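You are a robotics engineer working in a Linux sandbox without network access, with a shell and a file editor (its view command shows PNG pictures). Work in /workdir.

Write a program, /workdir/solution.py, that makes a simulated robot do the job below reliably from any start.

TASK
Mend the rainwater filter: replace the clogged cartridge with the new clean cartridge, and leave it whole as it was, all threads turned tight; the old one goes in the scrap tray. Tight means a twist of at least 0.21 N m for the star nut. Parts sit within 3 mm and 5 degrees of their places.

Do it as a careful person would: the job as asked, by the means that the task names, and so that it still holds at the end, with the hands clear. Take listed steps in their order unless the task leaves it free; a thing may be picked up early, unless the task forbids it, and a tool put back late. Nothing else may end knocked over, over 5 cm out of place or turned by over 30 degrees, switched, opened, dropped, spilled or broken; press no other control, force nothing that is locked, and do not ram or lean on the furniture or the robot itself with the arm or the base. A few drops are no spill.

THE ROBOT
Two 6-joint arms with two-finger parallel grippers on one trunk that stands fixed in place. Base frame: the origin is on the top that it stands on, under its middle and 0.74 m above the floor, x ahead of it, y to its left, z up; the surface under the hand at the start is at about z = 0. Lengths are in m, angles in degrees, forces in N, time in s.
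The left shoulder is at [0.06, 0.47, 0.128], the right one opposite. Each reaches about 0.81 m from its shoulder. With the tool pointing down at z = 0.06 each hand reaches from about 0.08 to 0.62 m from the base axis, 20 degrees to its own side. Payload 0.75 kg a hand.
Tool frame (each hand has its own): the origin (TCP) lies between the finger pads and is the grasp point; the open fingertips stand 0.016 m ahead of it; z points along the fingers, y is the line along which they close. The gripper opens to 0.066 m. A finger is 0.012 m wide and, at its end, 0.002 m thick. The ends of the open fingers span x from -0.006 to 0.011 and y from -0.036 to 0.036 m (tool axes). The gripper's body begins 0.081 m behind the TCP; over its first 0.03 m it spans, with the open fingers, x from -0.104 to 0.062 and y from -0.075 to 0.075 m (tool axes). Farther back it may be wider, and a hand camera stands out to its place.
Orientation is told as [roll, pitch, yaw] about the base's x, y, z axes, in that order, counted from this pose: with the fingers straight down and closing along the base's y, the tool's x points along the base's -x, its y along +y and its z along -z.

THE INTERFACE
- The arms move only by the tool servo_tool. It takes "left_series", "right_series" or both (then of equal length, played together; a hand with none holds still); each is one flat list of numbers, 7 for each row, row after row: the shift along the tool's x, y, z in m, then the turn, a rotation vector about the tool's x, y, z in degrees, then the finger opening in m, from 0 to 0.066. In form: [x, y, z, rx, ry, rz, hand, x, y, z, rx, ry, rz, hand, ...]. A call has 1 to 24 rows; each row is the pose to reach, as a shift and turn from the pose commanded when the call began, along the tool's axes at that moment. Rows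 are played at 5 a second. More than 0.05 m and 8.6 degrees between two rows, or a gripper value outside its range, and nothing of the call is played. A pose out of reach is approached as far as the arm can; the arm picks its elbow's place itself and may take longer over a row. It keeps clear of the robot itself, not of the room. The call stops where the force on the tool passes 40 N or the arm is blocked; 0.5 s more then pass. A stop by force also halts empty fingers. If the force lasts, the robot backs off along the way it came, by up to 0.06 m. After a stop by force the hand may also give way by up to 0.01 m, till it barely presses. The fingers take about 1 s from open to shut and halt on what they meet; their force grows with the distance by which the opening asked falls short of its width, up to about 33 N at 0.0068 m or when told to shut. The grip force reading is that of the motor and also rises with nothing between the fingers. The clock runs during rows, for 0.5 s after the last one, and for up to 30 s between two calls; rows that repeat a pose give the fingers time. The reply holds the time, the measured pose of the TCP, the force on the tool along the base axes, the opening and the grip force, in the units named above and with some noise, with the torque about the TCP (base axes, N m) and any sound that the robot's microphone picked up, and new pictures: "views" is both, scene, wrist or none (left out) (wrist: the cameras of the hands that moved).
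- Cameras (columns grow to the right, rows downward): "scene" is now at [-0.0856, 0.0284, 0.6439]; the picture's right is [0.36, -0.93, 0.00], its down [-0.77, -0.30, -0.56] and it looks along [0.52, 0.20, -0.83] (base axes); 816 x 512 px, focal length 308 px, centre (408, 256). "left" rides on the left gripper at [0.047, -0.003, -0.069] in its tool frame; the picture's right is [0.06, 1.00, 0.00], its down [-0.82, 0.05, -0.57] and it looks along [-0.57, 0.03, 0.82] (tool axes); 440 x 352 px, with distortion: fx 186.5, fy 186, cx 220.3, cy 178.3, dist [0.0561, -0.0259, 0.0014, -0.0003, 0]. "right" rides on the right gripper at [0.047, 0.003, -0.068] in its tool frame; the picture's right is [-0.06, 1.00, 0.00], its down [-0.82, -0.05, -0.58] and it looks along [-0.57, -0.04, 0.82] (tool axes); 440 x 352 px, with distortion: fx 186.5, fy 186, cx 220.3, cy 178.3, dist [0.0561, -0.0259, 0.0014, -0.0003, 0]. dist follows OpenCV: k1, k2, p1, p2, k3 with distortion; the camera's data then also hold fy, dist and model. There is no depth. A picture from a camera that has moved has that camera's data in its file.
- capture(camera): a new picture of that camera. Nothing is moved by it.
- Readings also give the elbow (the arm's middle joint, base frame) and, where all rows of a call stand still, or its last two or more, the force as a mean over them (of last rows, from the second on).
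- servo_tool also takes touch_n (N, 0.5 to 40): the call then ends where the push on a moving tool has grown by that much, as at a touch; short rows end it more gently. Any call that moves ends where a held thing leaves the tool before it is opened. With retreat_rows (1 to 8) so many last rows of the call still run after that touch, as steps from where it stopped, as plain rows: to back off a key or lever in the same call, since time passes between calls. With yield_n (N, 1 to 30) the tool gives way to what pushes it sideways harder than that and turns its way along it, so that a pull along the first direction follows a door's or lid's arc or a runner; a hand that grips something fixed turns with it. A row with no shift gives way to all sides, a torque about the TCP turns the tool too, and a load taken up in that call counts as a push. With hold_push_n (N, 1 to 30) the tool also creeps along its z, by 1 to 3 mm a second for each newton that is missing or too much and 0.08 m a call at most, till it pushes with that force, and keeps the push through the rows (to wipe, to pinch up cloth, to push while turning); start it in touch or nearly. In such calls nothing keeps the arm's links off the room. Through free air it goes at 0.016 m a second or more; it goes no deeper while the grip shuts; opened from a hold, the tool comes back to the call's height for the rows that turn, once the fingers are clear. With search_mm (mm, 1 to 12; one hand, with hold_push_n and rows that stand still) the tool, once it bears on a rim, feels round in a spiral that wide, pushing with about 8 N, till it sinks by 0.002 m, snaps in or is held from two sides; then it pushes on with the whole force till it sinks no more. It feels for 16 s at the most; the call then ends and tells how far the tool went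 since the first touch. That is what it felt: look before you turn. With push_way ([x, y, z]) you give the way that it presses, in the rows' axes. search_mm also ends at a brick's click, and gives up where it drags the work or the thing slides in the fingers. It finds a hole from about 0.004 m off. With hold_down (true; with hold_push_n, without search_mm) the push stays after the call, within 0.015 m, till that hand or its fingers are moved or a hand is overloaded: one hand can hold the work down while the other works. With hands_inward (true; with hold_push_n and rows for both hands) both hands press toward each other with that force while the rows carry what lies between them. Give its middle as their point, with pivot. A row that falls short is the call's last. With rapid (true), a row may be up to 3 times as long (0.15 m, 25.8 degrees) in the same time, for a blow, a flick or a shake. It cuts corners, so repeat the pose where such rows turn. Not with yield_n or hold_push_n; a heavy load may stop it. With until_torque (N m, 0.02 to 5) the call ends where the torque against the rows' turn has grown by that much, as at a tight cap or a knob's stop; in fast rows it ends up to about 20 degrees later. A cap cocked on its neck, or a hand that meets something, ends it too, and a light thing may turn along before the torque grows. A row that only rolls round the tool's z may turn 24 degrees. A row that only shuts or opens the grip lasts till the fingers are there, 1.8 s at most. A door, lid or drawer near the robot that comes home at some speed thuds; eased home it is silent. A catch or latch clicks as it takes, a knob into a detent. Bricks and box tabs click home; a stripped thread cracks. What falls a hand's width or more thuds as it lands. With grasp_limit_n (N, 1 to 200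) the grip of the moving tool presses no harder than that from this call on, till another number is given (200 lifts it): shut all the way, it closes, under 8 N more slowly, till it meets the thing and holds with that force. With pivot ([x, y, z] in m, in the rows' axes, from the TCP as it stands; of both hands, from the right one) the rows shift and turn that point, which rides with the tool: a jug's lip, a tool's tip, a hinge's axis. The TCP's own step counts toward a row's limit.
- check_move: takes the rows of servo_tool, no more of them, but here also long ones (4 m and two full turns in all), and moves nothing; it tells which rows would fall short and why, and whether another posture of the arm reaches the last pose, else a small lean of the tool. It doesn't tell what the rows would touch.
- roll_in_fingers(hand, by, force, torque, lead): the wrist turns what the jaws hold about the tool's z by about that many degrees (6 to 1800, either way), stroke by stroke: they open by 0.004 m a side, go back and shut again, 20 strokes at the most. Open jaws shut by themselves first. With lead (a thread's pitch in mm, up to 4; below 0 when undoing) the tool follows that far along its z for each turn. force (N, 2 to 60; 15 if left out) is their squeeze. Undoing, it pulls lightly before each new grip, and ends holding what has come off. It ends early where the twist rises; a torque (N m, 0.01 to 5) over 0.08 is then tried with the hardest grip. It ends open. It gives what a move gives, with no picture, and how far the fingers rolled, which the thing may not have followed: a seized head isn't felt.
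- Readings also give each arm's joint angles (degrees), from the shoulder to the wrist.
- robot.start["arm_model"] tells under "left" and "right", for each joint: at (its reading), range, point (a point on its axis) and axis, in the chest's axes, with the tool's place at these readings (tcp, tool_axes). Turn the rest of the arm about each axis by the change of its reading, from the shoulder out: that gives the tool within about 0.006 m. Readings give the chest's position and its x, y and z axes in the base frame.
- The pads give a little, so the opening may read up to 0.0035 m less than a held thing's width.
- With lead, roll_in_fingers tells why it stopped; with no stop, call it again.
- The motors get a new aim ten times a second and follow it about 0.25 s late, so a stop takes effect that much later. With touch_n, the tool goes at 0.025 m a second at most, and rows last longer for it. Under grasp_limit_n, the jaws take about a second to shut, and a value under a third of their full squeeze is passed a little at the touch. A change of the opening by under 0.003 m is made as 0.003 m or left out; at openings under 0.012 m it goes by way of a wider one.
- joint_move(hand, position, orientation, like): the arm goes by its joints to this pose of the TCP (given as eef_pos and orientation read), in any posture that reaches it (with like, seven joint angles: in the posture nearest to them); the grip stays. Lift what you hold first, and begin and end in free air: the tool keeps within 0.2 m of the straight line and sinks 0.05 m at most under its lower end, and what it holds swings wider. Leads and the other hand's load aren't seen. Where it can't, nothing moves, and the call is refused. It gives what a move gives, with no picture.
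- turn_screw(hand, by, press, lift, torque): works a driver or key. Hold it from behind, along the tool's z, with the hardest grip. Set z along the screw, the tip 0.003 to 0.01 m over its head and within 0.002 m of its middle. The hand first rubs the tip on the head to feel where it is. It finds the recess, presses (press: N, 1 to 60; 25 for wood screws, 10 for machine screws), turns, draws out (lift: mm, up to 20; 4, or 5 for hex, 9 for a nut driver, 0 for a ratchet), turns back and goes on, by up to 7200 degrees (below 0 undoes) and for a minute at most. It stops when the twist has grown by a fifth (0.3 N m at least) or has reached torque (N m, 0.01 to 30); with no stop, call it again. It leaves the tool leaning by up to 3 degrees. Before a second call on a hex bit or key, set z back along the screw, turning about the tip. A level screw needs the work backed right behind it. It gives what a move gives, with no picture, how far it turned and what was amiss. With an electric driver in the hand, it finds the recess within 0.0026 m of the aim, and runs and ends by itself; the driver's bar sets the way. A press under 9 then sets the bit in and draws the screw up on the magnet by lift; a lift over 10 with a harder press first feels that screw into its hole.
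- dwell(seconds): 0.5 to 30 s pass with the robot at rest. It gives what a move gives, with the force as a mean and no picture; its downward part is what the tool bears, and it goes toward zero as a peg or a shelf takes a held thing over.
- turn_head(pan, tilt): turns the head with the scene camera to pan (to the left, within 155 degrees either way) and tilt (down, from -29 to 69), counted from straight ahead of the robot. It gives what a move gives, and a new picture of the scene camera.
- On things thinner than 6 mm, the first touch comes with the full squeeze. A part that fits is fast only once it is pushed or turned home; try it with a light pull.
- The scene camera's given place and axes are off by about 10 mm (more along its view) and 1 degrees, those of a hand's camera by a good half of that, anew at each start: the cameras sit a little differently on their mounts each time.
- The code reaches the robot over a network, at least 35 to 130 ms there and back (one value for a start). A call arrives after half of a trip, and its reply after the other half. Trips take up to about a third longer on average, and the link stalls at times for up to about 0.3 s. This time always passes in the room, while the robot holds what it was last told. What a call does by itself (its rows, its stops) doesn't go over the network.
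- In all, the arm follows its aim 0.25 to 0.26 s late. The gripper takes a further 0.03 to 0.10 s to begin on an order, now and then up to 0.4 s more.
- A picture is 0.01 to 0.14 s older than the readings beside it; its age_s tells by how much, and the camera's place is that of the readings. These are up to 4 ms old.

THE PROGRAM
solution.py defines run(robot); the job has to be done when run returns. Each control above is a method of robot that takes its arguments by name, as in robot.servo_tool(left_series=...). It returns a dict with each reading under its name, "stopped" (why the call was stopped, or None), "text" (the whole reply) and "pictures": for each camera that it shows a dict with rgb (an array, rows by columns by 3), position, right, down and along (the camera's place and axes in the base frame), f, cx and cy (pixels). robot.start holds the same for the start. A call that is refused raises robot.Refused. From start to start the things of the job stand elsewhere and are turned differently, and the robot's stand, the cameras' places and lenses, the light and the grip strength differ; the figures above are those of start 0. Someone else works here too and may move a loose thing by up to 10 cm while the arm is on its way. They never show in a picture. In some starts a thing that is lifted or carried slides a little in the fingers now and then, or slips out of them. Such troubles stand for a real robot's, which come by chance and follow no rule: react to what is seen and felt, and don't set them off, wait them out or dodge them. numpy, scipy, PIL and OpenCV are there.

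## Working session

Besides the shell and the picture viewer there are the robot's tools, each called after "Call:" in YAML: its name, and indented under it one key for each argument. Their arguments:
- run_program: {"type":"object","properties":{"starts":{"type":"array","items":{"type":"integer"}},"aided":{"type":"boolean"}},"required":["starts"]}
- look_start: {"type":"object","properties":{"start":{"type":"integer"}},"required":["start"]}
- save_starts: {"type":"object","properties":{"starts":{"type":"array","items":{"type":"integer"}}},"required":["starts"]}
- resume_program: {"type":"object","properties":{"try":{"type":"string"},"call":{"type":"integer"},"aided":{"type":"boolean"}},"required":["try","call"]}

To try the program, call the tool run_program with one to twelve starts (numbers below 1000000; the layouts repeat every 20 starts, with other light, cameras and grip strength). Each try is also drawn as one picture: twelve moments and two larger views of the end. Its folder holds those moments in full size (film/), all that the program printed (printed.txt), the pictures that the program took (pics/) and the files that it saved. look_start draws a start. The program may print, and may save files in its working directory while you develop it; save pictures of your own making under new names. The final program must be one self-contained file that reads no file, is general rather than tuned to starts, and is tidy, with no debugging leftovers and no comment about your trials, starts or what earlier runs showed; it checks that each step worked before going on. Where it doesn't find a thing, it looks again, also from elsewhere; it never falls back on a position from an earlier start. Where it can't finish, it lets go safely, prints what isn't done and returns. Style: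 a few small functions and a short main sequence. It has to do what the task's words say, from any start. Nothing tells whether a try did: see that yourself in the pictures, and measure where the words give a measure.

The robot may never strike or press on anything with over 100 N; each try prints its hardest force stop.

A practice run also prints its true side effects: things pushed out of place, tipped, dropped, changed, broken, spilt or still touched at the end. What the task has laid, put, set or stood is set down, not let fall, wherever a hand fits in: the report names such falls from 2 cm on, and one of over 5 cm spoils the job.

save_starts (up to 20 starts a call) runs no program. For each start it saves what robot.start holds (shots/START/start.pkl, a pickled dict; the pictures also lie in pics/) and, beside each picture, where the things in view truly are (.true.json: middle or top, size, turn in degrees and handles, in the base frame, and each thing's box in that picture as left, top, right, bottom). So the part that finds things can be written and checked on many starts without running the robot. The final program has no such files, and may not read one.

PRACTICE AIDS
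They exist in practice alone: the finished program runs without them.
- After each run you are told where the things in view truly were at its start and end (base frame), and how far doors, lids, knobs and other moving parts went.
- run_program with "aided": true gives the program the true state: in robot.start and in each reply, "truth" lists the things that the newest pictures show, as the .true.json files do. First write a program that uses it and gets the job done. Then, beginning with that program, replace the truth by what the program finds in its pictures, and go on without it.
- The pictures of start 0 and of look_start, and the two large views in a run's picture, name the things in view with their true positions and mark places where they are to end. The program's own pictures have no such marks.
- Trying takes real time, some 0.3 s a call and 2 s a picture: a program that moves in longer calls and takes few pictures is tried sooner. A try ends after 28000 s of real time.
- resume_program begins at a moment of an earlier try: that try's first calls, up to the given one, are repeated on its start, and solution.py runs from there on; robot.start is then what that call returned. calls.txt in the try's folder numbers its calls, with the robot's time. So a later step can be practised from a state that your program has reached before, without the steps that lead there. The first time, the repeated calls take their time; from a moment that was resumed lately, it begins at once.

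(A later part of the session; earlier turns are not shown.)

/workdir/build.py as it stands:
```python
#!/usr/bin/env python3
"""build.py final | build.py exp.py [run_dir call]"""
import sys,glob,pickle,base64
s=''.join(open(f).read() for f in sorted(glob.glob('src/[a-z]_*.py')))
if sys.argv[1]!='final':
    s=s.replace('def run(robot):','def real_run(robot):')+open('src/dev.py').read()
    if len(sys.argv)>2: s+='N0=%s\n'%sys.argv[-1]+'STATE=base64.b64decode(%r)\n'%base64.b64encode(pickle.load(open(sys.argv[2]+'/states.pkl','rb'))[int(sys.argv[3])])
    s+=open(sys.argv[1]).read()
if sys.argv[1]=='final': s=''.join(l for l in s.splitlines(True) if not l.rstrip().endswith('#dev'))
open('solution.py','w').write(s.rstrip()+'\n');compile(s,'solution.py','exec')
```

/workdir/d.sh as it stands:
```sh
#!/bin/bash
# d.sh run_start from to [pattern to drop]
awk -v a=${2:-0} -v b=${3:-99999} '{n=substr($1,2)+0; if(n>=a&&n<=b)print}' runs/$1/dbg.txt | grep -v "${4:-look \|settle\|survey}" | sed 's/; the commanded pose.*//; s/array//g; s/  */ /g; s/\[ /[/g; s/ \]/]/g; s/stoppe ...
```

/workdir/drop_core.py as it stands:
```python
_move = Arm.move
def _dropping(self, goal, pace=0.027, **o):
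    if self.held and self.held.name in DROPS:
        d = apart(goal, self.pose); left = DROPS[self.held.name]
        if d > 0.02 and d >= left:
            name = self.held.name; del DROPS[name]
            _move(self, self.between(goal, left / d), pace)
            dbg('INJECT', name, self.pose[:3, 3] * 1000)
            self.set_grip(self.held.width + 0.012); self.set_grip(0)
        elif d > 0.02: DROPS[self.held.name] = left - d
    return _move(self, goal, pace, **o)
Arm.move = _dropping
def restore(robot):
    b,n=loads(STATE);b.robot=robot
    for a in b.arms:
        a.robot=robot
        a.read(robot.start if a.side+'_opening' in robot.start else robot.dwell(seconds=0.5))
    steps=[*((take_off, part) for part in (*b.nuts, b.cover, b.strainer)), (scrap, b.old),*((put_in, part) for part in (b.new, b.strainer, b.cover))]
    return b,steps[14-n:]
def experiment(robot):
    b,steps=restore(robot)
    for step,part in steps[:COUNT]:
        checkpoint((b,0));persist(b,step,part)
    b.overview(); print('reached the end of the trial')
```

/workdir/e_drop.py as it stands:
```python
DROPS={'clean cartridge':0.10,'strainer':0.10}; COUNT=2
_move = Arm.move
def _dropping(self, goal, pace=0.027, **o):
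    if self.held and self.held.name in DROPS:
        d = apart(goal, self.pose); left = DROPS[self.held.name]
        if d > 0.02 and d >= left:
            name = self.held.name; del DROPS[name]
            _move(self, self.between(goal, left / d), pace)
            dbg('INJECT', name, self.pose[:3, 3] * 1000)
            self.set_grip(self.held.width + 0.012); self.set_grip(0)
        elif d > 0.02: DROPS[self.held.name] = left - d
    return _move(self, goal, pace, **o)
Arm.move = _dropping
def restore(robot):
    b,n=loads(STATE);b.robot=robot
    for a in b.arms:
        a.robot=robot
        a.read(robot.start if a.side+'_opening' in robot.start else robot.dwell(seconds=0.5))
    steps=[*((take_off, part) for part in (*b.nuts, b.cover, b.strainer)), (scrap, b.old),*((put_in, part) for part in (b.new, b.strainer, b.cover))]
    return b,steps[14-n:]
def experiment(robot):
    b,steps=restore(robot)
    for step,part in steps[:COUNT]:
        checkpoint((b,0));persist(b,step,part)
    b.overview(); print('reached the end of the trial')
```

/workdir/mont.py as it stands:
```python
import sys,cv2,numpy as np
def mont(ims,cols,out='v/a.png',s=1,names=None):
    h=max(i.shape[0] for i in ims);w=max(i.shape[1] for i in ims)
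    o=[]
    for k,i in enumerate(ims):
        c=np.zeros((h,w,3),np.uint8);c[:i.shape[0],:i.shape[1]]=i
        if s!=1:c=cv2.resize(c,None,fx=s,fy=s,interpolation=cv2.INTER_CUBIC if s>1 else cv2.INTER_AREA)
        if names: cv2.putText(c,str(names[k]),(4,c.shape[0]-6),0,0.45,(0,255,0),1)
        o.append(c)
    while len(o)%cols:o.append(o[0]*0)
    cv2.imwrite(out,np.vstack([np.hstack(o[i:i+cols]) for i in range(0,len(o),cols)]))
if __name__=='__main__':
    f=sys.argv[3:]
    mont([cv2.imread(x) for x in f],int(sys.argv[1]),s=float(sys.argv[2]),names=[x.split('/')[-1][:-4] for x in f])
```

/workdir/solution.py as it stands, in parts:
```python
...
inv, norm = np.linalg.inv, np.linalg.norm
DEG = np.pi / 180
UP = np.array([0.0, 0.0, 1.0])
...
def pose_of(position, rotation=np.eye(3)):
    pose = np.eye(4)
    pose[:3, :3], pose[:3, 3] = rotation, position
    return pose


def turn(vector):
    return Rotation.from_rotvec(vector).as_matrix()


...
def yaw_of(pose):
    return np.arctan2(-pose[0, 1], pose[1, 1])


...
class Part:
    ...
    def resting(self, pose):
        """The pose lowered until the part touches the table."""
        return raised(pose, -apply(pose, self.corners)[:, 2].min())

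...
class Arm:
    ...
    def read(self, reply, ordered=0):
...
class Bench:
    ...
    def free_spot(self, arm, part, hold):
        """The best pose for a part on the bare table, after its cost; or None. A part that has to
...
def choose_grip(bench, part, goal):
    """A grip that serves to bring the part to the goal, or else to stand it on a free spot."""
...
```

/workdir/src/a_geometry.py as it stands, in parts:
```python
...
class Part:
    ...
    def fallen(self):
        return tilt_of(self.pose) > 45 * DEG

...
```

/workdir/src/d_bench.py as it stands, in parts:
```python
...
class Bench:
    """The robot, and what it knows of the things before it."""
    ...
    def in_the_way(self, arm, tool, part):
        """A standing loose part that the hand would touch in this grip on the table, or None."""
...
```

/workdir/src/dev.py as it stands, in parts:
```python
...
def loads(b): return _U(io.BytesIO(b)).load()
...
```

View /workdir/runs/030_start56/film.png

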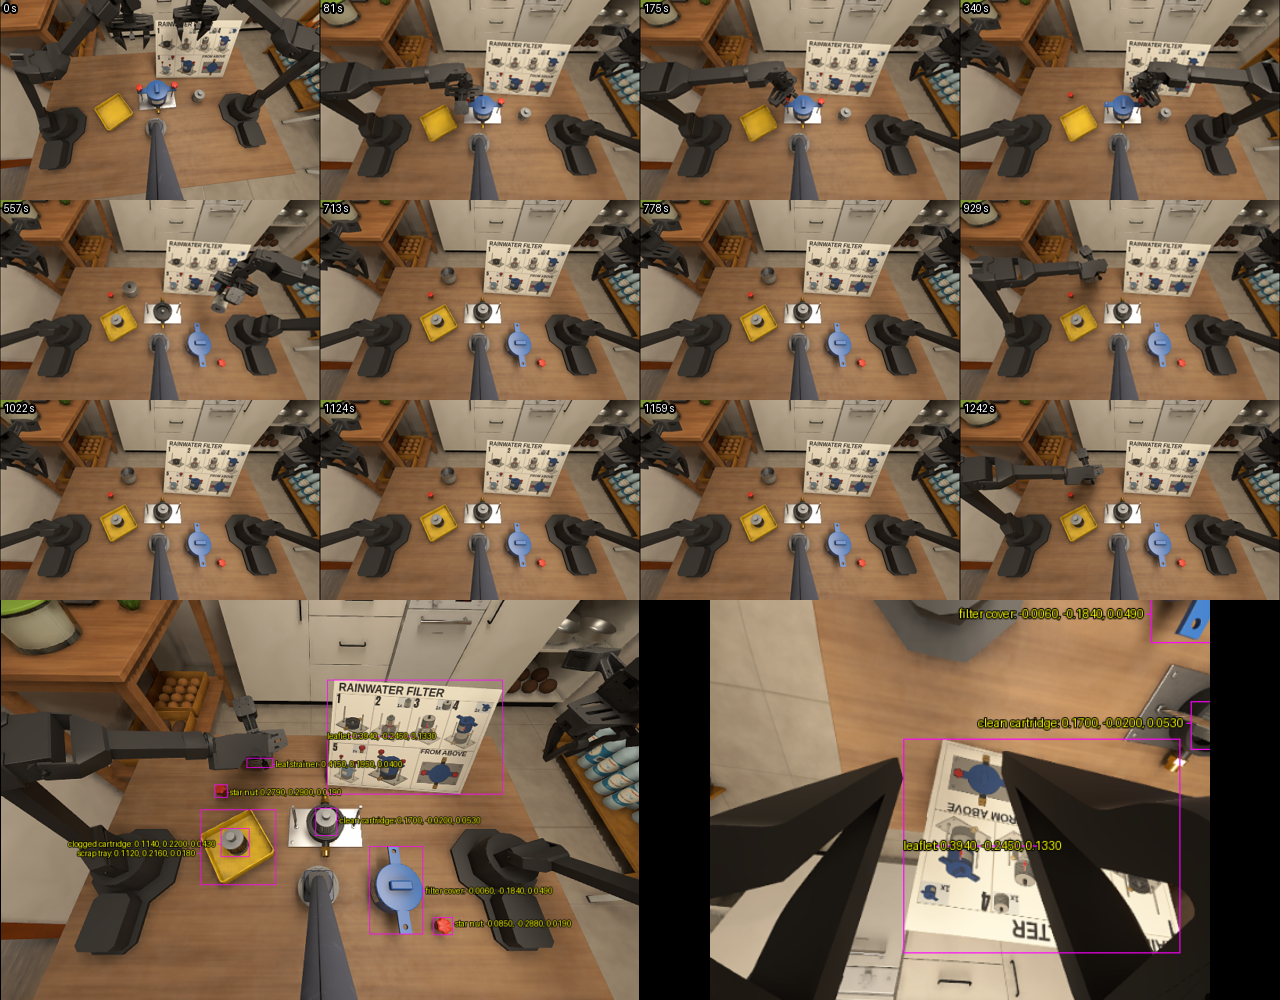

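```bash
cd /workdir && cat > t31.py <<'E'
import time,sys
src=open('solution.py').read()
exec(src)
class R: n=0
REC=R()
b,n=loads(STATE)
for a in b.arms: a.pose=a.rest
print('cover',b.cover.pose[:3,3],yaw_of(b.cover.pose)/DEG,[ (p.name,p.pose[:2,3].round(2)) for p in b.parts])
for knob,way in [((0.135,-0.175),180),((0.13,-0.17),200),((0.11,-0.22),150),((0.10,-0.25),120),((0.17,-0.2),180),((0.25,-0.21),-30)]:
    ax=np.array([np.cos(way*DEG),np.sin(way*DEG),0])
    b.new.pose=b.new.resting(pose_of([*knob,0],turn(np.cross(UP,ax)*np.pi/2)))
    t=time.time();LINES.clear()
    try: g=choose_grip(b,b.new,b.new.seat)
    except Failed as e: print(knob,way,e);continue
    o=b.in_the_way(g.arm,g.tool,b.new)
    print(knob,way,'cost %.3f'%g.cost,g.arm.side,g.lean/DEG,'blocker',o and o.name,'%.1fs'%(time.time()-t))
    if o:
        g=choose_grip(b,o,None);c,sp=b.free_spot(g.arm,o,inv(g.tool)@o.pose);old=o.pose;o.pose=sp
        g2=choose_grip(b,b.new,b.new.seat);print('    moved to',sp[:2,3],'cost %.3f'%c,'then %.3f'%g2.cost,g2.lean/DEG,b.in_the_way(g2.arm,g2.tool,b.new));o.pose=old
E
python t31.py
```

```text
cover [ 0.02 -0.18  0.1 ] 90.23537710463191 [('base', array([ 0.2 , -0.01])), ('cover', array([ 0.02, -0.18])), ('strainer', array([0.34, 0.18])), ('clogged cartridge', array([0.14, 0.23])), ('clean cartridge', array([ 0.18, -0.24])), ('left nut', array([0.3, 0.3])), ('right nut', array([-0.06, -0.28])), ('scrap tray', array([0.14, 0.22]))]
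(0.135, -0.175) 180 cost 0.565 right -1.0 blocker cover 1.2s
    moved to [ 0.22 -0.36] cost 0.224 then 0.066 42.0 None
(0.13, -0.17) 200 cost 0.571 right -1.0 blocker cover 1.1s
    moved to [ 0.22 -0.36] cost 0.217 then 0.077 42.0 None
(0.11, -0.22) 150 cost 0.487 right 1.0 blocker cover 1.2s
    moved to [ 0.22 -0.36] cost 0.250 then 0.052 42.0 None
(0.1, -0.25) 120 cost 0.254 right -1.0 blocker None 1.1s
(0.17, -0.2) 180 cost 0.125 right -14.999999999999998 blocker None 1.1s
(0.25, -0.21) -30 cost 0.486 right 1.0 blocker None 1.3s
```

```bash
cd /workdir && (echo "DROPS={'clean cartridge':0.12}; COUNT=3"; cat drop_core.py; cat <<'E'
_way=Bench.in_the_way; ONCE=[1]
def _forced(self,arm,tool,part):
    o=_way(self,arm,tool,part)
    if o is None and part.fallen() and ONCE: o=self.cover
    if o is not None: ONCE.clear()
    return o
Bench.in_the_way=_forced
E
) > e_drop.py; ./build.py e_drop.py runs/029_start56 277
```

```text
(no output)
```

Call:
resume_program:
  try: "029_start56"
  call: 277
  aided: true

```text
start 56: the program ran to its end; ended at 1006 s after 252 calls; force stops 0; side effects: none; picture: runs/031_start56/film.png
truly, at the start (base frame, m): clean cartridge middle [0.154, -0.25, 0.039], turned 119.0 degrees; filter cover middle [0.17, -0.02, 0.095], turned -90.0 degrees; star nut middle [0.17, 0.062, 0.143], turned -90.0 degrees; star nut middle [0.17, -0.102, 0.143], turned -90.0 degrees; scrap top [0.112, 0.216, 0.004], turned -57.0 degrees; leaflet middle [0.394, -0.245, 0.133], turned -94.0 degrees; scrap tray middle [0.112, 0.216, 0.018], turned -57.0 degrees
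truly, at the end (base frame, m): clean cartridge middle [0.268, -0.191, 0.028], turned -174.0 degrees; leaf strainer middle [0.315, 0.174, 0.04], turned -60.0 degrees; filter cover middle [0.172, -0.308, 0.049], turned 0.0 degrees; star nut middle [0.279, 0.29, 0.019], turned 60.0 degrees; star nut middle [-0.085, -0.288, 0.019], turned 89.0 degrees; clogged cartridge middle [0.114, 0.22, 0.043], turned -43.0 degrees; scrap tray middle [0.112, 0.216, 0.018], turned -57.0 degrees; leaflet middle [0.394, -0.245, 0.133], turned -94.0 degrees
Trying again: the clean cartridge slipped out of the fingers.
Trying again: the cover had to be taken out of the way.
Trying again: the clean cartridge is not where it was.
Trying again: the clean cartridge is not where it was.
Trying again: the clean cartridge is not where it was.
Trying again: the clean cartridge is not where it was.
Trying again: the clean cartridge is not where it was.
Trying again: the clean cartridge is not where it was.
Trying again: the clean cartridge is not where it was.
Trying again: the clean cartridge is not where it was.
Trying again: the clean cartridge is not where it was.
Trying again: the clean cartridge is not where it was.
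t(REC)
         ~~~~~~~~~~^^^^^
  File "solution.py", line 1659, in experiment
    checkpoint((b,0));persist(b,step,part)
                      ~~~~~~~^^^^^^^^^^^^^
  File "solution.py", line 1552, in persist
    raise Failed(str(troubled))
<run_path>.Failed: the clean cartridge is not where it was
```

```bash
cd /workdir && ./d.sh 031_start56 0 99999 "look \|settle\|survey\|travel\|lower\|merit\|seek\|hold" | cut -c1-200 | head -70
```

```text
[277 0] checkpoint
[280 495.7] grip clean cartridge right 0 0.00266 0.0191
[280 495.7] grip clean cartridge right 12 0.00266 0.0347
[280 495.7] grip clean cartridge right 24 0.00253 0.0457
[283 502.0] standing clean cartridge (([-0.41, 0.29, -0.39, 0.44, -0.48, -3.32]), ([181.33, -243.29, 78.67]), ([-0.01, -0.01, 1.])) [([0.154, -0.25, 0.039], 119.0, 0)]
[292 514.2] INJECT clean cartridge [137.65 -133.4 173.12]
[294 516.9] MISHAP the clean cartridge slipped out of the fingers [([0.102, -0.207, 0.028], 174.0, 90)]
[299 525.5] found clean cartridge [16.9 49.86 27.28] [-0.45 0.89 -0.02] [([0.102, -0.207, 0.028], 174.0, 90)]
[300 527.1] grip clean cartridge left -40 1.02 0.0134
[300 527.1] grip clean cartridge left -30 1.34 0.015
[300 527.1] grip clean cartridge left -15 1.7 0.015
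[300 527.1] grip clean cartridge left -1 1.94 0.115
[300 527.1] grip clean cartridge left 1 1.81 0.126
[300 527.1] grip clean cartridge left 30 1.37 0.0149
[300 527.1] grip clean cartridge left 42 1.01 0.015
[300 527.1] grip clean cartridge right -15 1.91 0.0208
[300 527.1] grip clean cartridge right -1 1.97 0.16
[300 527.1] grip cover right 0 0.00315 0.0323
[303 534.1] standing cover (([3.31, -11.46, -0.33, -0.51, -0.1 , -22.3]), ([23.84, -190.84, 97.7]), ([0. , 0.02, 1.])) [([-0.003, -0.196, 0.049], -22.0, 0)]
[303 534.1] grip cover right 0 0.0126 0.0323
[306 537.0] standing cover (([-0.43, -0.19, 0.09, 0.12, 0.06, 0.02]), ([23.4 , -191.03, 97.79]), ([0. , 0.01, 1.])) [([-0.003, -0.196, 0.049], -22.0, 0)]
[318 549.3] >  ['row 7 (right hand): touch
[321 554.1] standing cover (([-0.22, -0.14, 0.36, -0.37, 0.13, 0.06]), ([199.84, -300.69, 97.36]), ([0. , 0.01, 1.])) [([0.172, -0.308, 0.049], 0.0, 0)]
[321 554.1] MISHAP the cover had to be taken out of the way [([0.268, -0.191, 0.028], -174.0, 90)]
[327 564.5] grip clean cartridge left -40 1.02 0.0134
[327 564.5] grip clean cartridge left -30 1.34 0.015
[327 564.5] grip clean cartridge left -15 1.7 0.015
[327 564.5] grip clean cartridge left -1 1.94 0.115
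[327 564.5] grip clean cartridge left 1 1.81 0.126
[327 564.5] grip clean cartridge left 30 1.37 0.0149
[327 564.5] grip clean cartridge left 42 1.01 0.015
[327 564.5] grip clean cartridge right -15 1.91 0.0151
[327 564.5] grip clean cartridge right -1 1.97 0.119
[330 571.8] >  ["left hand out of reach, approached as far as the arm can: row 4 (row 4: the arm would meet the robot's body; s"]
[331 573.2] standing clean cartridge (([73.26, -47.39, 0.03, 5.42, -3.25, -112.1]), ([90.16, 2.48, 27.31]), ([0.99, 0.08, 0.07])) [([0.268, -0.191, 0.028], -174.0, 90)]
[331 573.2] grip clean cartridge left -40 0.618 0.0119
[331 573.2] grip clean cartridge left -30 0.19 0.0138
[331 573.2] grip clean cartridge left -15 0.498 0.015
[331 573.2] grip clean cartridge left -1 0.858 0.115
[331 573.2] grip clean cartridge left 1 0.938 0.126
[331 573.2] grip clean cartridge left 30 0.11 0.015
[331 573.2] grip clean cartridge left 42 0.218 0.015
[331 573.2] grip clean cartridge right -40 0.617 0.0095
[331 573.2] grip clean cartridge right -30 0.19 0.0112
[331 573.2] grip clean cartridge right -15 0.497 0.0151
[331 573.2] grip clean cartridge right -1 0.857 0.119
[331 573.2] grip clean cartridge right 1 0.938 0.12
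[331 573.2] grip clean cartridge right 30 0.111 0.0143
[331 573.2] grip clean cartridge right 42 0.219 0.0139
[335 584.5] standing clean cartridge None [([0.268, -0.191, 0.028], -174.0, 90)]
[335 584.5] MISHAP the clean cartridge is not where it was [([0.268, -0.191, 0.028], -174.0, 90)]
[341 598.8] found clean cartridge [35.86 66.94 28.35] [-0.01 1. -0.03] [([0.268, -0.191, 0.028], -174.0, 90)]
[342 600.7] grip clean cartridge left 1 1.33 0.126
[342 600.7] grip clean cartridge left 30 0.49 0.0149
[342 600.7] grip clean cartridge right -1 1.17 0.119
[346 609.5] standing clean cartridge None [([0.268, -0.191, 0.028], -174.0, 90)]
[346 609.5] MISHAP the clean cartridge is not where it was [([0.268, -0.191, 0.028], -174.0, 90)]
[352 620.9] found clean cartridge [38.11 56.11 28.96] [0.01 0.99 -0.14] [([0.268, -0.191, 0.028], -174.0, 90)]
[353 622.1] grip clean cartridge left 1 1.69 0.126
[353 622.1] grip clean cartridge left 30 0.73 0.123
[353 622.1] grip clean cartridge right -15 1.12 0.119
[353 622.1] grip clean cartridge right -1 1.61 0.119
[357 631.0] standing clean cartridge None [([0.268, -0.191, 0.028], -174.0, 90)]
[357 631.0] MISHAP the clean cartridge is not where it was [([0.268, -0.191, 0.028], -174.0, 90)]
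[392 708.0] found clean cartridge [17.34 50.11 27.3] [-0.44 0.9 -0.03] [([0.268, -0.191, 0.028], -174.0, 90)]
[393 709.6] grip clean cartridge left -40 0.943 0.0134
[393 709.6] grip clean cartridge left -30 1.3 0.015
[393 709.6] grip clean cartridge left -15 1.7 0.015
[393 709.6] grip clean cartridge left -1 1.94 0.115
[393 709.6] grip clean cartridge left 1 1.85 0.126
```

```bash
cd /workdir && ls runs/031_start56/m*.jpg | head -8; ./d.sh 031_start56 294 400 "look \|settle\|survey\|travel\|lower\|merit\|grip \|hold" | grep "clean" | cut -c1-220 | head -50; sed -n '/^class View/,/^def blind/p' src/b_vision.py; sed -n '/^def likely_falls/,/^def [a-z_]*(.*:$/p' src/b_vision.py
```

```text
runs/031_start56/m0280.jpg
runs/031_start56/m0300.jpg
runs/031_start56/m0327.jpg
runs/031_start56/m0342.jpg
runs/031_start56/m0353.jpg
runs/031_start56/m0393.jpg
runs/031_start56/m0409.jpg
runs/031_start56/m0452.jpg
[294 516.9] MISHAP the clean cartridge slipped out of the fingers [([0.102, -0.207, 0.028], 174.0, 90)]
[299 525.5] seek clean cartridge 0.629 91.3 [0.39 0.56 0.36 0.31 0.58 0.52 0.63 0.55]
[299 525.5] found clean cartridge [16.9 49.86 27.28] [-0.45 0.89 -0.02] [([0.102, -0.207, 0.028], 174.0, 90)]
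[331 573.2] seek clean cartridge 0.553 85.9 [0.28 0.48 0.35 0.36 0.55 0.31 0.44 0.44]
[331 573.2] standing clean cartridge (([73.26, -47.39, 0.03, 5.42, -3.25, -112.1]), ([90.16, 2.48, 27.31]), ([0.99, 0.08, 0.07])) [([0.268, -0.191, 0.028], -174.0, 90)]
[335 584.5] seek clean cartridge 0.156 0.221 [0.13 0.16]
[335 584.5] standing clean cartridge None [([0.268, -0.191, 0.028], -174.0, 90)]
[335 584.5] MISHAP the clean cartridge is not where it was [([0.268, -0.191, 0.028], -174.0, 90)]
[340 597.3] seek clean cartridge 0.477 88.2 [0.48 0.33 0.34 0.26]
[341 598.8] seek clean cartridge 0.557 91.8 [0.4 0.37 0.37 0.2 0.49 0.54 0.55 0.56]
[341 598.8] found clean cartridge [35.86 66.94 28.35] [-0.01 1. -0.03] [([0.268, -0.191, 0.028], -174.0, 90)]
[346 609.5] seek clean cartridge 0.233 95.2 [0.23]
[346 609.5] standing clean cartridge None [([0.268, -0.191, 0.028], -174.0, 90)]
[346 609.5] MISHAP the clean cartridge is not where it was [([0.268, -0.191, 0.028], -174.0, 90)]
[352 620.9] seek clean cartridge 0.598 98.1 [0.6 0.37 0.28 0.54]
[352 620.9] found clean cartridge [38.11 56.11 28.96] [0.01 0.99 -0.14] [([0.268, -0.191, 0.028], -174.0, 90)]
[357 631.0] seek clean cartridge 0.434 92.7 [0.28 0.17 0.42 0.39 0.36 0.43]
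[357 631.0] standing clean cartridge None [([0.268, -0.191, 0.028], -174.0, 90)]
[357 631.0] MISHAP the clean cartridge is not where it was [([0.268, -0.191, 0.028], -174.0, 90)]
[363 642.7] seek clean cartridge 0.523 0.452 [0.29 0.52 0.3 0.51 0.51]
[364 644.6] seek clean cartridge 0.548 95.5 [0.19 0.38 0.45 0.43 0.55 0.37]
[365 646.6] seek clean cartridge 0.436 0.111 [0.38 0.35 0.42 0.44]
[368 651.8] seek clean cartridge 0.541 89.6 [0.25 0.31 0.29 0.23 0.21 0.19 0.11 0.1 0.52 0.53 0.43 0.54]
[371 658.1] seek clean cartridge 0.391 0.39 [0.32 0.39 0.35 0.39]
[375 668.5] seek clean cartridge 0.582 0.28 [0.13 0.16 0.38 0.58]
[381 683.5] seek clean cartridge 0.505 93.6 [0.3 0.32 0.13 0.41 0.39 0.43 0.45 0.5]
[385 690.5] seek clean cartridge 0.492 0.326 [0.49 0.33 0.36 0.39]
[389 701.0] seek clean cartridge 0.454 0.115 [0.21 0.45 0.31 0.41]
[392 708.0] seek clean cartridge 0.65 91.6 [0.59 0.28 0.24 0.51 0.64 0.6 0.6 0.65]
[392 708.0] found clean cartridge [17.34 50.11 27.3] [-0.44 0.9 -0.03] [([0.268, -0.191, 0.028], -174.0, 90)]
[399 726.6] seek clean cartridge 0.351 93.2 [0.35 0.21 0.25 0.32]
[399 726.6] standing clean cartridge None [([0.268, -0.191, 0.028], -174.0, 90)]
[399 726.6] MISHAP the clean cartridge is not where it was [([0.268, -0.191, 0.028], -174.0, 90)]
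class View:
    """A picture with the pose of its camera; `blind` marks what the fingers cover. Edges are
    sought in `vivid`, where a change of colour counts for more than one of shading."""

    def __init__(self, picture, pose):
        self.rgb, self.pose = np.asarray(picture["rgb"], np.uint8), pose
        self.focal = np.array([picture["f"], picture.get("fy", picture["f"])])
        self.centre = np.array([picture["cx"], picture["cy"]])
        self.dist = np.array(picture.get("dist", np.zeros(5)), float)
        self.smooth = cv2.GaussianBlur(self.rgb.astype(np.float32), (0, 0), 0.7)
        self.vivid = 2 * self.smooth - self.smooth.mean(2, keepdims=True)
        self.blind = np.pad(np.zeros(np.array(self.rgb.shape[:2]) - 8, np.uint8), 4, constant_values=1)

    def pixels(self, points):
        local = apply(inv(self.pose), points)
        x, y = (np.clip(local[..., i] / np.maximum(local[..., 2], 1e-3), -1.5, 1.5) for i in (0, 1))
        k1, k2, p1, p2, k3 = self.dist
        r = x * x + y * y
        gain = 1 + r * (k1 + r * (k2 + r * k3))
        bent = np.stack([x * gain + 2 * p1 * x * y + p2 * (r + 2 * x * x),
                         y * gain + 2 * p2 * x * y + p1 * (r + 2 * y * y)], -1)
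        return bent * self.focal + self.centre

    def on_level(self, pixels, z):
        """Where the pixels' lines of sight meet the height z."""
        flat = (np.reshape(pixels, (-1, 1, 2)) - self.centre) / self.focal
        flat = cv2.undistortPoints(flat, np.eye(3), self.dist)[:, 0]
        rays = np.c_[flat, np.ones(len(flat))] @ self.pose[:3, :3].T
        return self.pose[:3, 3] + rays * ((z - self.pose[2, 3]) / np.minimum(rays[:, 2:], -1e-3))

    def shows(self, pixels):
        return sample(self.blind, np.reshape(pixels, (-1, 1, 2)))[:, 0] == 0

    def across(self, outline):
        """The outline's pixels and the directions across it."""
        pixels = self.pixels(outline[:, :3])
        along = self.pixels(outline[:, :3] + 1e-4 * outline[:, 3:]) - pixels
        return pixels, along[:, ::-1] * [-1, 1] / (norm(along, axis=1)[:, None] + 1e-12)

    def contrast(self, pixels, normals, offsets):
        """The change of colour per pixel at these offsets across an outline."""
        line = pixels[:, None] + offsets[:, None] * normals[:, None]
        half, along = normals[:, None] / 2, normals[:, None, ::-1] * [1, -1]
        return norm(sum(sample(self.vivid, line + k * along + half)
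                        - sample(self.vivid, line + k * along - half) for k in (-1, 0, 1)), axis=2) / 3

    def edges_near(self, pixels, normals, window):
        """The offset and the strength of the likeliest edge beside each pixel."""
        offsets = np.arange(-window - 0.5, window + 0.6, 0.5)
        strength = self.contrast(pixels, normals, offsets)
        before, here, after = strength[:, :-2], strength[:, 1:-1], strength[:, 2:]
        score = (here > before) * (here >= after) * here * np.exp(-0.5 * (offsets[1:-1] / window) ** 2)
        exact = offsets[1:-1] + 0.25 * (before - after) / np.minimum(before - 2 * here + after, -1e-6)
        best = np.arange(len(pixels)), score.argmax(1)
        return exact[best].clip(-window, window), score[best]

    def mask(self, colour):
        """Which pixels have a colour, judged against the table's wood."""
        tint = np.log(self.smooth + 8)
        red, green, blue = np.moveaxis(self.smooth + 8, 2, 0)
        woody = (abs(red / green - 1.3) < 0.2) & (abs(green / blue - 1.4) < 0.3)
        tint -= np.median(tint[woody], axis=0) if woody.any() else 0
        light, redder, bluer = tint.mean(2), tint[..., 0] - tint[..., 1], tint[..., 2] - tint[..., 1]
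        return {"red": (redder > 0.25) & (bluer > -0.1),
                "blue": bluer - redder > 0.7,
                "yellow": (bluer < -0.35) & (redder < 0.12),
                "pale": (abs(bluer - redder - 0.475) < 0.225) & (tint[..., 2] > 0.15),
                "table": (norm(tint - light[..., None], axis=2) < 0.14) & (abs(light) < 0.7)}[colour]

    def on_grid(self, colour, points):
        """For a grid of points: which have the colour, and which show at all."""
        pixels = self.pixels(points)
        shown = sample(self.blind, pixels) == 0
        return shown * sample(self.mask(colour).astype(np.float32), pixels), shown.astype(np.float32)

    def patches(self, colour):
        """The pixels of each patch of a colour, the largest first."""
        labels, _ = ndimage.label(ndimage.binary_opening(self.mask(colour) & (self.blind == 0)))
        found = [np.c_[x, y] for y, x in ndimage.value_indices(labels, ignore_value=0).values()]
        return sorted((pixels for pixels in found if len(pixels) > 25), key=len, reverse=True)


def in_line(eye, part, other):
    """Whether two parts may overlap as seen from the eye."""
    ways = [apply(thing.pose, thing.corners.mean(0)) - eye for thing in (part, other)]
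    sizes = [np.arcsin(min(1, (thing.radius + 0.03) / norm(way))) for thing, way in zip((part, other), ways)]
    return np.arccos(np.clip(ways[0] @ ways[1] / norm(ways[0]) / norm(ways[1]), -1, 1)) < sum(sizes)


def seen_outline(view, part, parts):
    """The part's edges in the base frame, without those that something hides."""
    frame, eye = part.frame(), view.pose[:3, 3]
    pieces = [(prism, inv(other.frame())) for other in {part, *parts} if in_line(eye, part, other)
              for prism in other.prisms]
    seen = [np.zeros((0, 6))]
    for prism in part.prisms:
        rows = prism.outline(apply(inv(frame), eye))
        if not len(rows):
            continue
        rows = np.c_[apply(frame, rows[:, :3]), rows[:, 3:] @ frame[:3, :3].T]
        rows = rows[view.shows(view.pixels(rows[:, :3]))]
        for other, back in pieces:
            if other is not prism:
                reach = 3 if prism.paint and prism.paint == other.paint else 0.99
                rows = rows[~other.crosses(apply(back, eye), apply(back, rows[:, :3]), reach)]
        seen.append(rows)
    return np.vstack(seen)


class Match:
    """Lays outlines on the edges in their views by one rigid step about `pivot`.

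    `outlines` gives pairs of view and outline for such a motion. `share` is the part of the
    outlines that ends on an edge, and `weight` how well the edges pin the step down."""

    def __init__(self, outlines, pivot, doubt, windows=(6, 4, 3, 2, 2), first=np.zeros(6)):
        self.pivot, self.step = pose_of(pivot), first
        self.share, self.count, self.weight = 0.0, 0, np.zeros((6, 6))
        for window in windows:
            found = [self.measure(view, outline, window)
                     for view, outline in outlines(self.motion()) if len(outline)]
            if found:
                self.improve(*map(np.concatenate, zip(*found)), inv(doubt), window)

    def motion(self, more=0):
        return nudged(self.pivot, self.step + more) @ inv(self.pivot)

    def measure(self, view, outline, window):
        pixels, normals = view.across(outline)
        points = apply(inv(self.motion()), outline[:, :3])
        rates = slopes(lambda more: (view.pixels(apply(self.motion(more), points)) * normals).sum(1), 6)
        return (rates, *view.edges_near(pixels, normals, window))

    def improve(self, rates, offsets, strength, prior, window):
        more = np.zeros(6)
        for _ in range(4):
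            trust = np.clip(strength / 12, 0, 1) ** 2 / (1 + (4 * (offsets - rates @ more) / window) ** 2)
            self.weight = rates.T @ (rates * trust[:, None])
            more = np.linalg.solve(self.weight + prior, rates.T @ (trust * offsets) - prior @ self.step)
        self.step, self.count = self.step + more, len(offsets)
        self.share = np.mean((abs(offsets - rates @ more) < 1) & (strength > 4))


def moved(outline, motion):
    return np.c_[apply(motion, outline[:, :3]), outline[:, 3:] @ motion[:3, :3].T]


def match_landmarks(view, parts, doubt, **options):
    """Matches the fixed parts about the camera, which thus truly lies the opposite step away."""
    believed = view.pose

    def outlines(motion):
        view.pose = inv(motion) @ believed
        outline = np.vstack([seen_outline(view, part, parts) for part in parts if part.fixed])
        view.pose = believed
        return [(view, moved(outline, motion))]
    return Match(outlines, believed[:3, 3], doubt, **options)


def seek_landmarks(view, parts, doubt, nut):
    """Matches the fixed parts from far off: tries guesses that lay the nut on a red patch."""
    eye, knob, dice = pose_of(view.pose[:3, 3]), nut.pose[:3, 3], np.random.default_rng(0)
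    rates = slopes(lambda step: view.pixels(apply(nudged(eye, step) @ inv(eye), knob)), 6)
    gain = doubt @ rates.T @ inv(rates @ doubt @ rates.T + 4 * np.eye(2))
    misses = [patch.mean(0) - view.pixels(knob) for patch in view.patches("red")[:4]]
    for attempt in range(15):
        for miss in sorted((miss for miss in misses if norm(miss) < 90), key=norm):
            first = dice.multivariate_normal(np.zeros(6), doubt) * (attempt > 0)
            match = match_landmarks(view, parts, doubt, first=first + gain @ (miss - rates @ first),
                                    windows=(14, 12, 10, 7, 5, 3, 2, 2))
            if match.share > 0.8 and match.count > 80:
                return match
    return None


def match_part(view, part, parts, guess, doubt, **options):
    """Matches one part near a guess; the result also has the `pose` that fits and its `merit`."""
    others = [other for other in parts if other is not part]
    match = Match(lambda motion: [(view, seen_outline(view, part.at(motion @ guess), others))],
                  guess[:3, 3], doubt, **options)
    match.pose, match.merit = match.motion() @ guess, match.share * min(1, match.count / 20)
    return match


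def likely_places(view, part, centre, reach, step=0.003):
    """Where, near a pose, the part's colour fills the round of its top and not the ring about it."""
    top = part.prisms[0]
    radius, cells = norm(top.corners, axis=1).min(), int((reach + 0.1) / step)
    shifts = np.dstack([*np.mgrid[-cells:cells + 1, -cells:cells + 1] * step, np.zeros((2 * cells + 1,) * 2)])
    coloured, shown = view.on_grid(part.colour, centre[:3, 3] + UP * (top.top - part.height) + shifts)
    away, cut = norm(shifts, axis=2), slice(cells - 33, cells + 34)
    inner, outer = (cv2.filter2D(coloured, -1, kernel) / np.maximum(cv2.filter2D(shown, -1, kernel), 0.5)
                    for area in (away < radius, abs(away - 1.25 * radius - 0.003) < 0.15 * radius + 0.002)
                    for kernel in [area[cut, cut] / area.sum()])
    score = (inner - outer) * (away < reach)
    while score.max() > 0.3:
        shift = shifts.reshape(-1, 3)[score.argmax()]
        yield pose_of(shift) @ centre
        score[norm(shifts - shift, axis=2) < radius] = 0


def likely_falls(view, part, pixel):
    """The fallen poses about a pixel whose outlines meet the most contrast, the likeliest first."""
    step, middle, found = norm(np.ptp(part.corners, axis=0)) / 35, part.corners.mean(0), []
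    shifts = np.mgrid[-12:13, -12:13, 0:1].reshape(3, -1).T * step
    for tilt in part.falls:
        for way in range(0, 360 if tilt < 180 else 1, 10):
            pose = part.resting(pose_of(0, turn(UP * way * DEG) @ turn([0, tilt * DEG, 0])))
            pose = pose_of(view.on_level(pixel, apply(pose, middle)[2])[0] - apply(pose, middle)) @ pose
            outline = seen_outline(view, part.at(pose), [])
            if len(outline) > 10:
                pixels = view.pixels(outline[:, :3] + shifts[:, None])
                across = view.across(outline)[1] * (0.5 + 0.6 * step * view.focal[0] / norm((pose - view.pose)[:3, 3]))
                change = sample(view.vivid, pixels + across) - sample(view.vivid, pixels - across)
                score = (norm(change, axis=2).clip(0, 40) * (sample(view.blind, pixels) == 0)).mean(1)
                found.append((score.max(), pose_of(shifts[score.argmax()]) @ pose))
    return [pose for _, pose in sorted(found, key=lambda pair: -pair[0])[:4]]


def match_places(view, part, parts, places):
    """The matches of a loose part at these places, turned this way and that, up to a very good one."""
    turns = sorted(np.arange(-0.5, 0.5, 15 * DEG / part.period) * part.period, key=abs) if part.period else [0]
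    for place in places:
        doubt = spread([4, 4, 2.5], [3, 3, 8]) if part.at(place).fallen() else spread([8, 8, 1.5], [0.7, 0.7, 12])
        for angle in turns:
            match = match_part(view, part, parts, twirled(place, angle), doubt, windows=(10, 7, 5, 3, 2, 2))
            yield match
            if match.merit > 0.85:
                return


def seek_tray(view):
    """The pose of a yellow square of the tray's size, or None."""
    for patch in view.patches("yellow"):
        middle, sides, angle = cv2.minAreaRect(view.on_level(patch, 0.025)[:, :2].astype(np.float32))
        if 0.135 < min(sides) and max(sides) < 0.19:
            return pose_of([*middle, 0], turn(UP * angle * DEG))
    return None


def likely_filters(view):
    """Poses of the filter's foot at which two red nuts stand on either side of a blue cover."""
    knobs = [view.on_level(patch.mean(0), 0.153)[0] for patch in view.patches("red")[:12]]
    for right, left in combinations(sorted(knobs, key=lambda knob: knob[1]), 2):
        middle, across = (left + right) / 2, left - right
        blue, _ = view.on_grid("blue", middle[None, None] - UP * 0.03)
        if abs(norm(across) - 2 * STUD_Y) < 0.025 and blue.any():
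            yield pose_of(middle * [1, 1, 0], turn(UP * np.arctan2(-across[0], across[1])))


def finger_corners(opening):
    return [(FINGER + [0, opening / 2, 0]) * [1, side, 1] for side in (1, -1)]


def finger_outline(opening):
    """The fingers' edges in the tool frame, with the finger always on the same side."""
    return np.array([np.r_[a + (b - a) * (k + 0.5) / count, side * (b - a) / norm(b - a)]
                     for side, corners in zip((1, -1), finger_corners(opening))
                     for a, b, count in zip(corners, corners[1:], (14, 1, 4, 14)) for k in range(count)])


def blind_fingers(view, tool, opening):
def likely_falls(view, part, pixel):
    """The fallen poses about a pixel whose outlines meet the most contrast, the likeliest first."""
    step, middle, found = norm(np.ptp(part.corners, axis=0)) / 35, part.corners.mean(0), []
    shifts = np.mgrid[-12:13, -12:13, 0:1].reshape(3, -1).T * step
    for tilt in part.falls:
        for way in range(0, 360 if tilt < 180 else 1, 10):
            pose = part.resting(pose_of(0, turn(UP * way * DEG) @ turn([0, tilt * DEG, 0])))
            pose = pose_of(view.on_level(pixel, apply(pose, middle)[2])[0] - apply(pose, middle)) @ pose
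            outline = seen_outline(view, part.at(pose), [])
            if len(outline) > 10:
                pixels = view.pixels(outline[:, :3] + shifts[:, None])
                across = view.across(outline)[1] * (0.5 + 0.6 * step * view.focal[0] / norm((pose - view.pose)[:3, 3]))
                change = sample(view.vivid, pixels + across) - sample(view.vivid, pixels - across)
                score = (norm(change, axis=2).clip(0, 40) * (sample(view.blind, pixels) == 0)).mean(1)
                found.append((score.max(), pose_of(shifts[score.argmax()]) @ pose))
    return [pose for _, pose in sorted(found, key=lambda pair: -pair[0])[:4]]


def match_places(view, part, parts, places):
```

```bash
cd /workdir && python mont.py 1 0.8 runs/031_start56/m0300.jpg runs/031_start56/m0342.jpg
```

```text
(no output)
```

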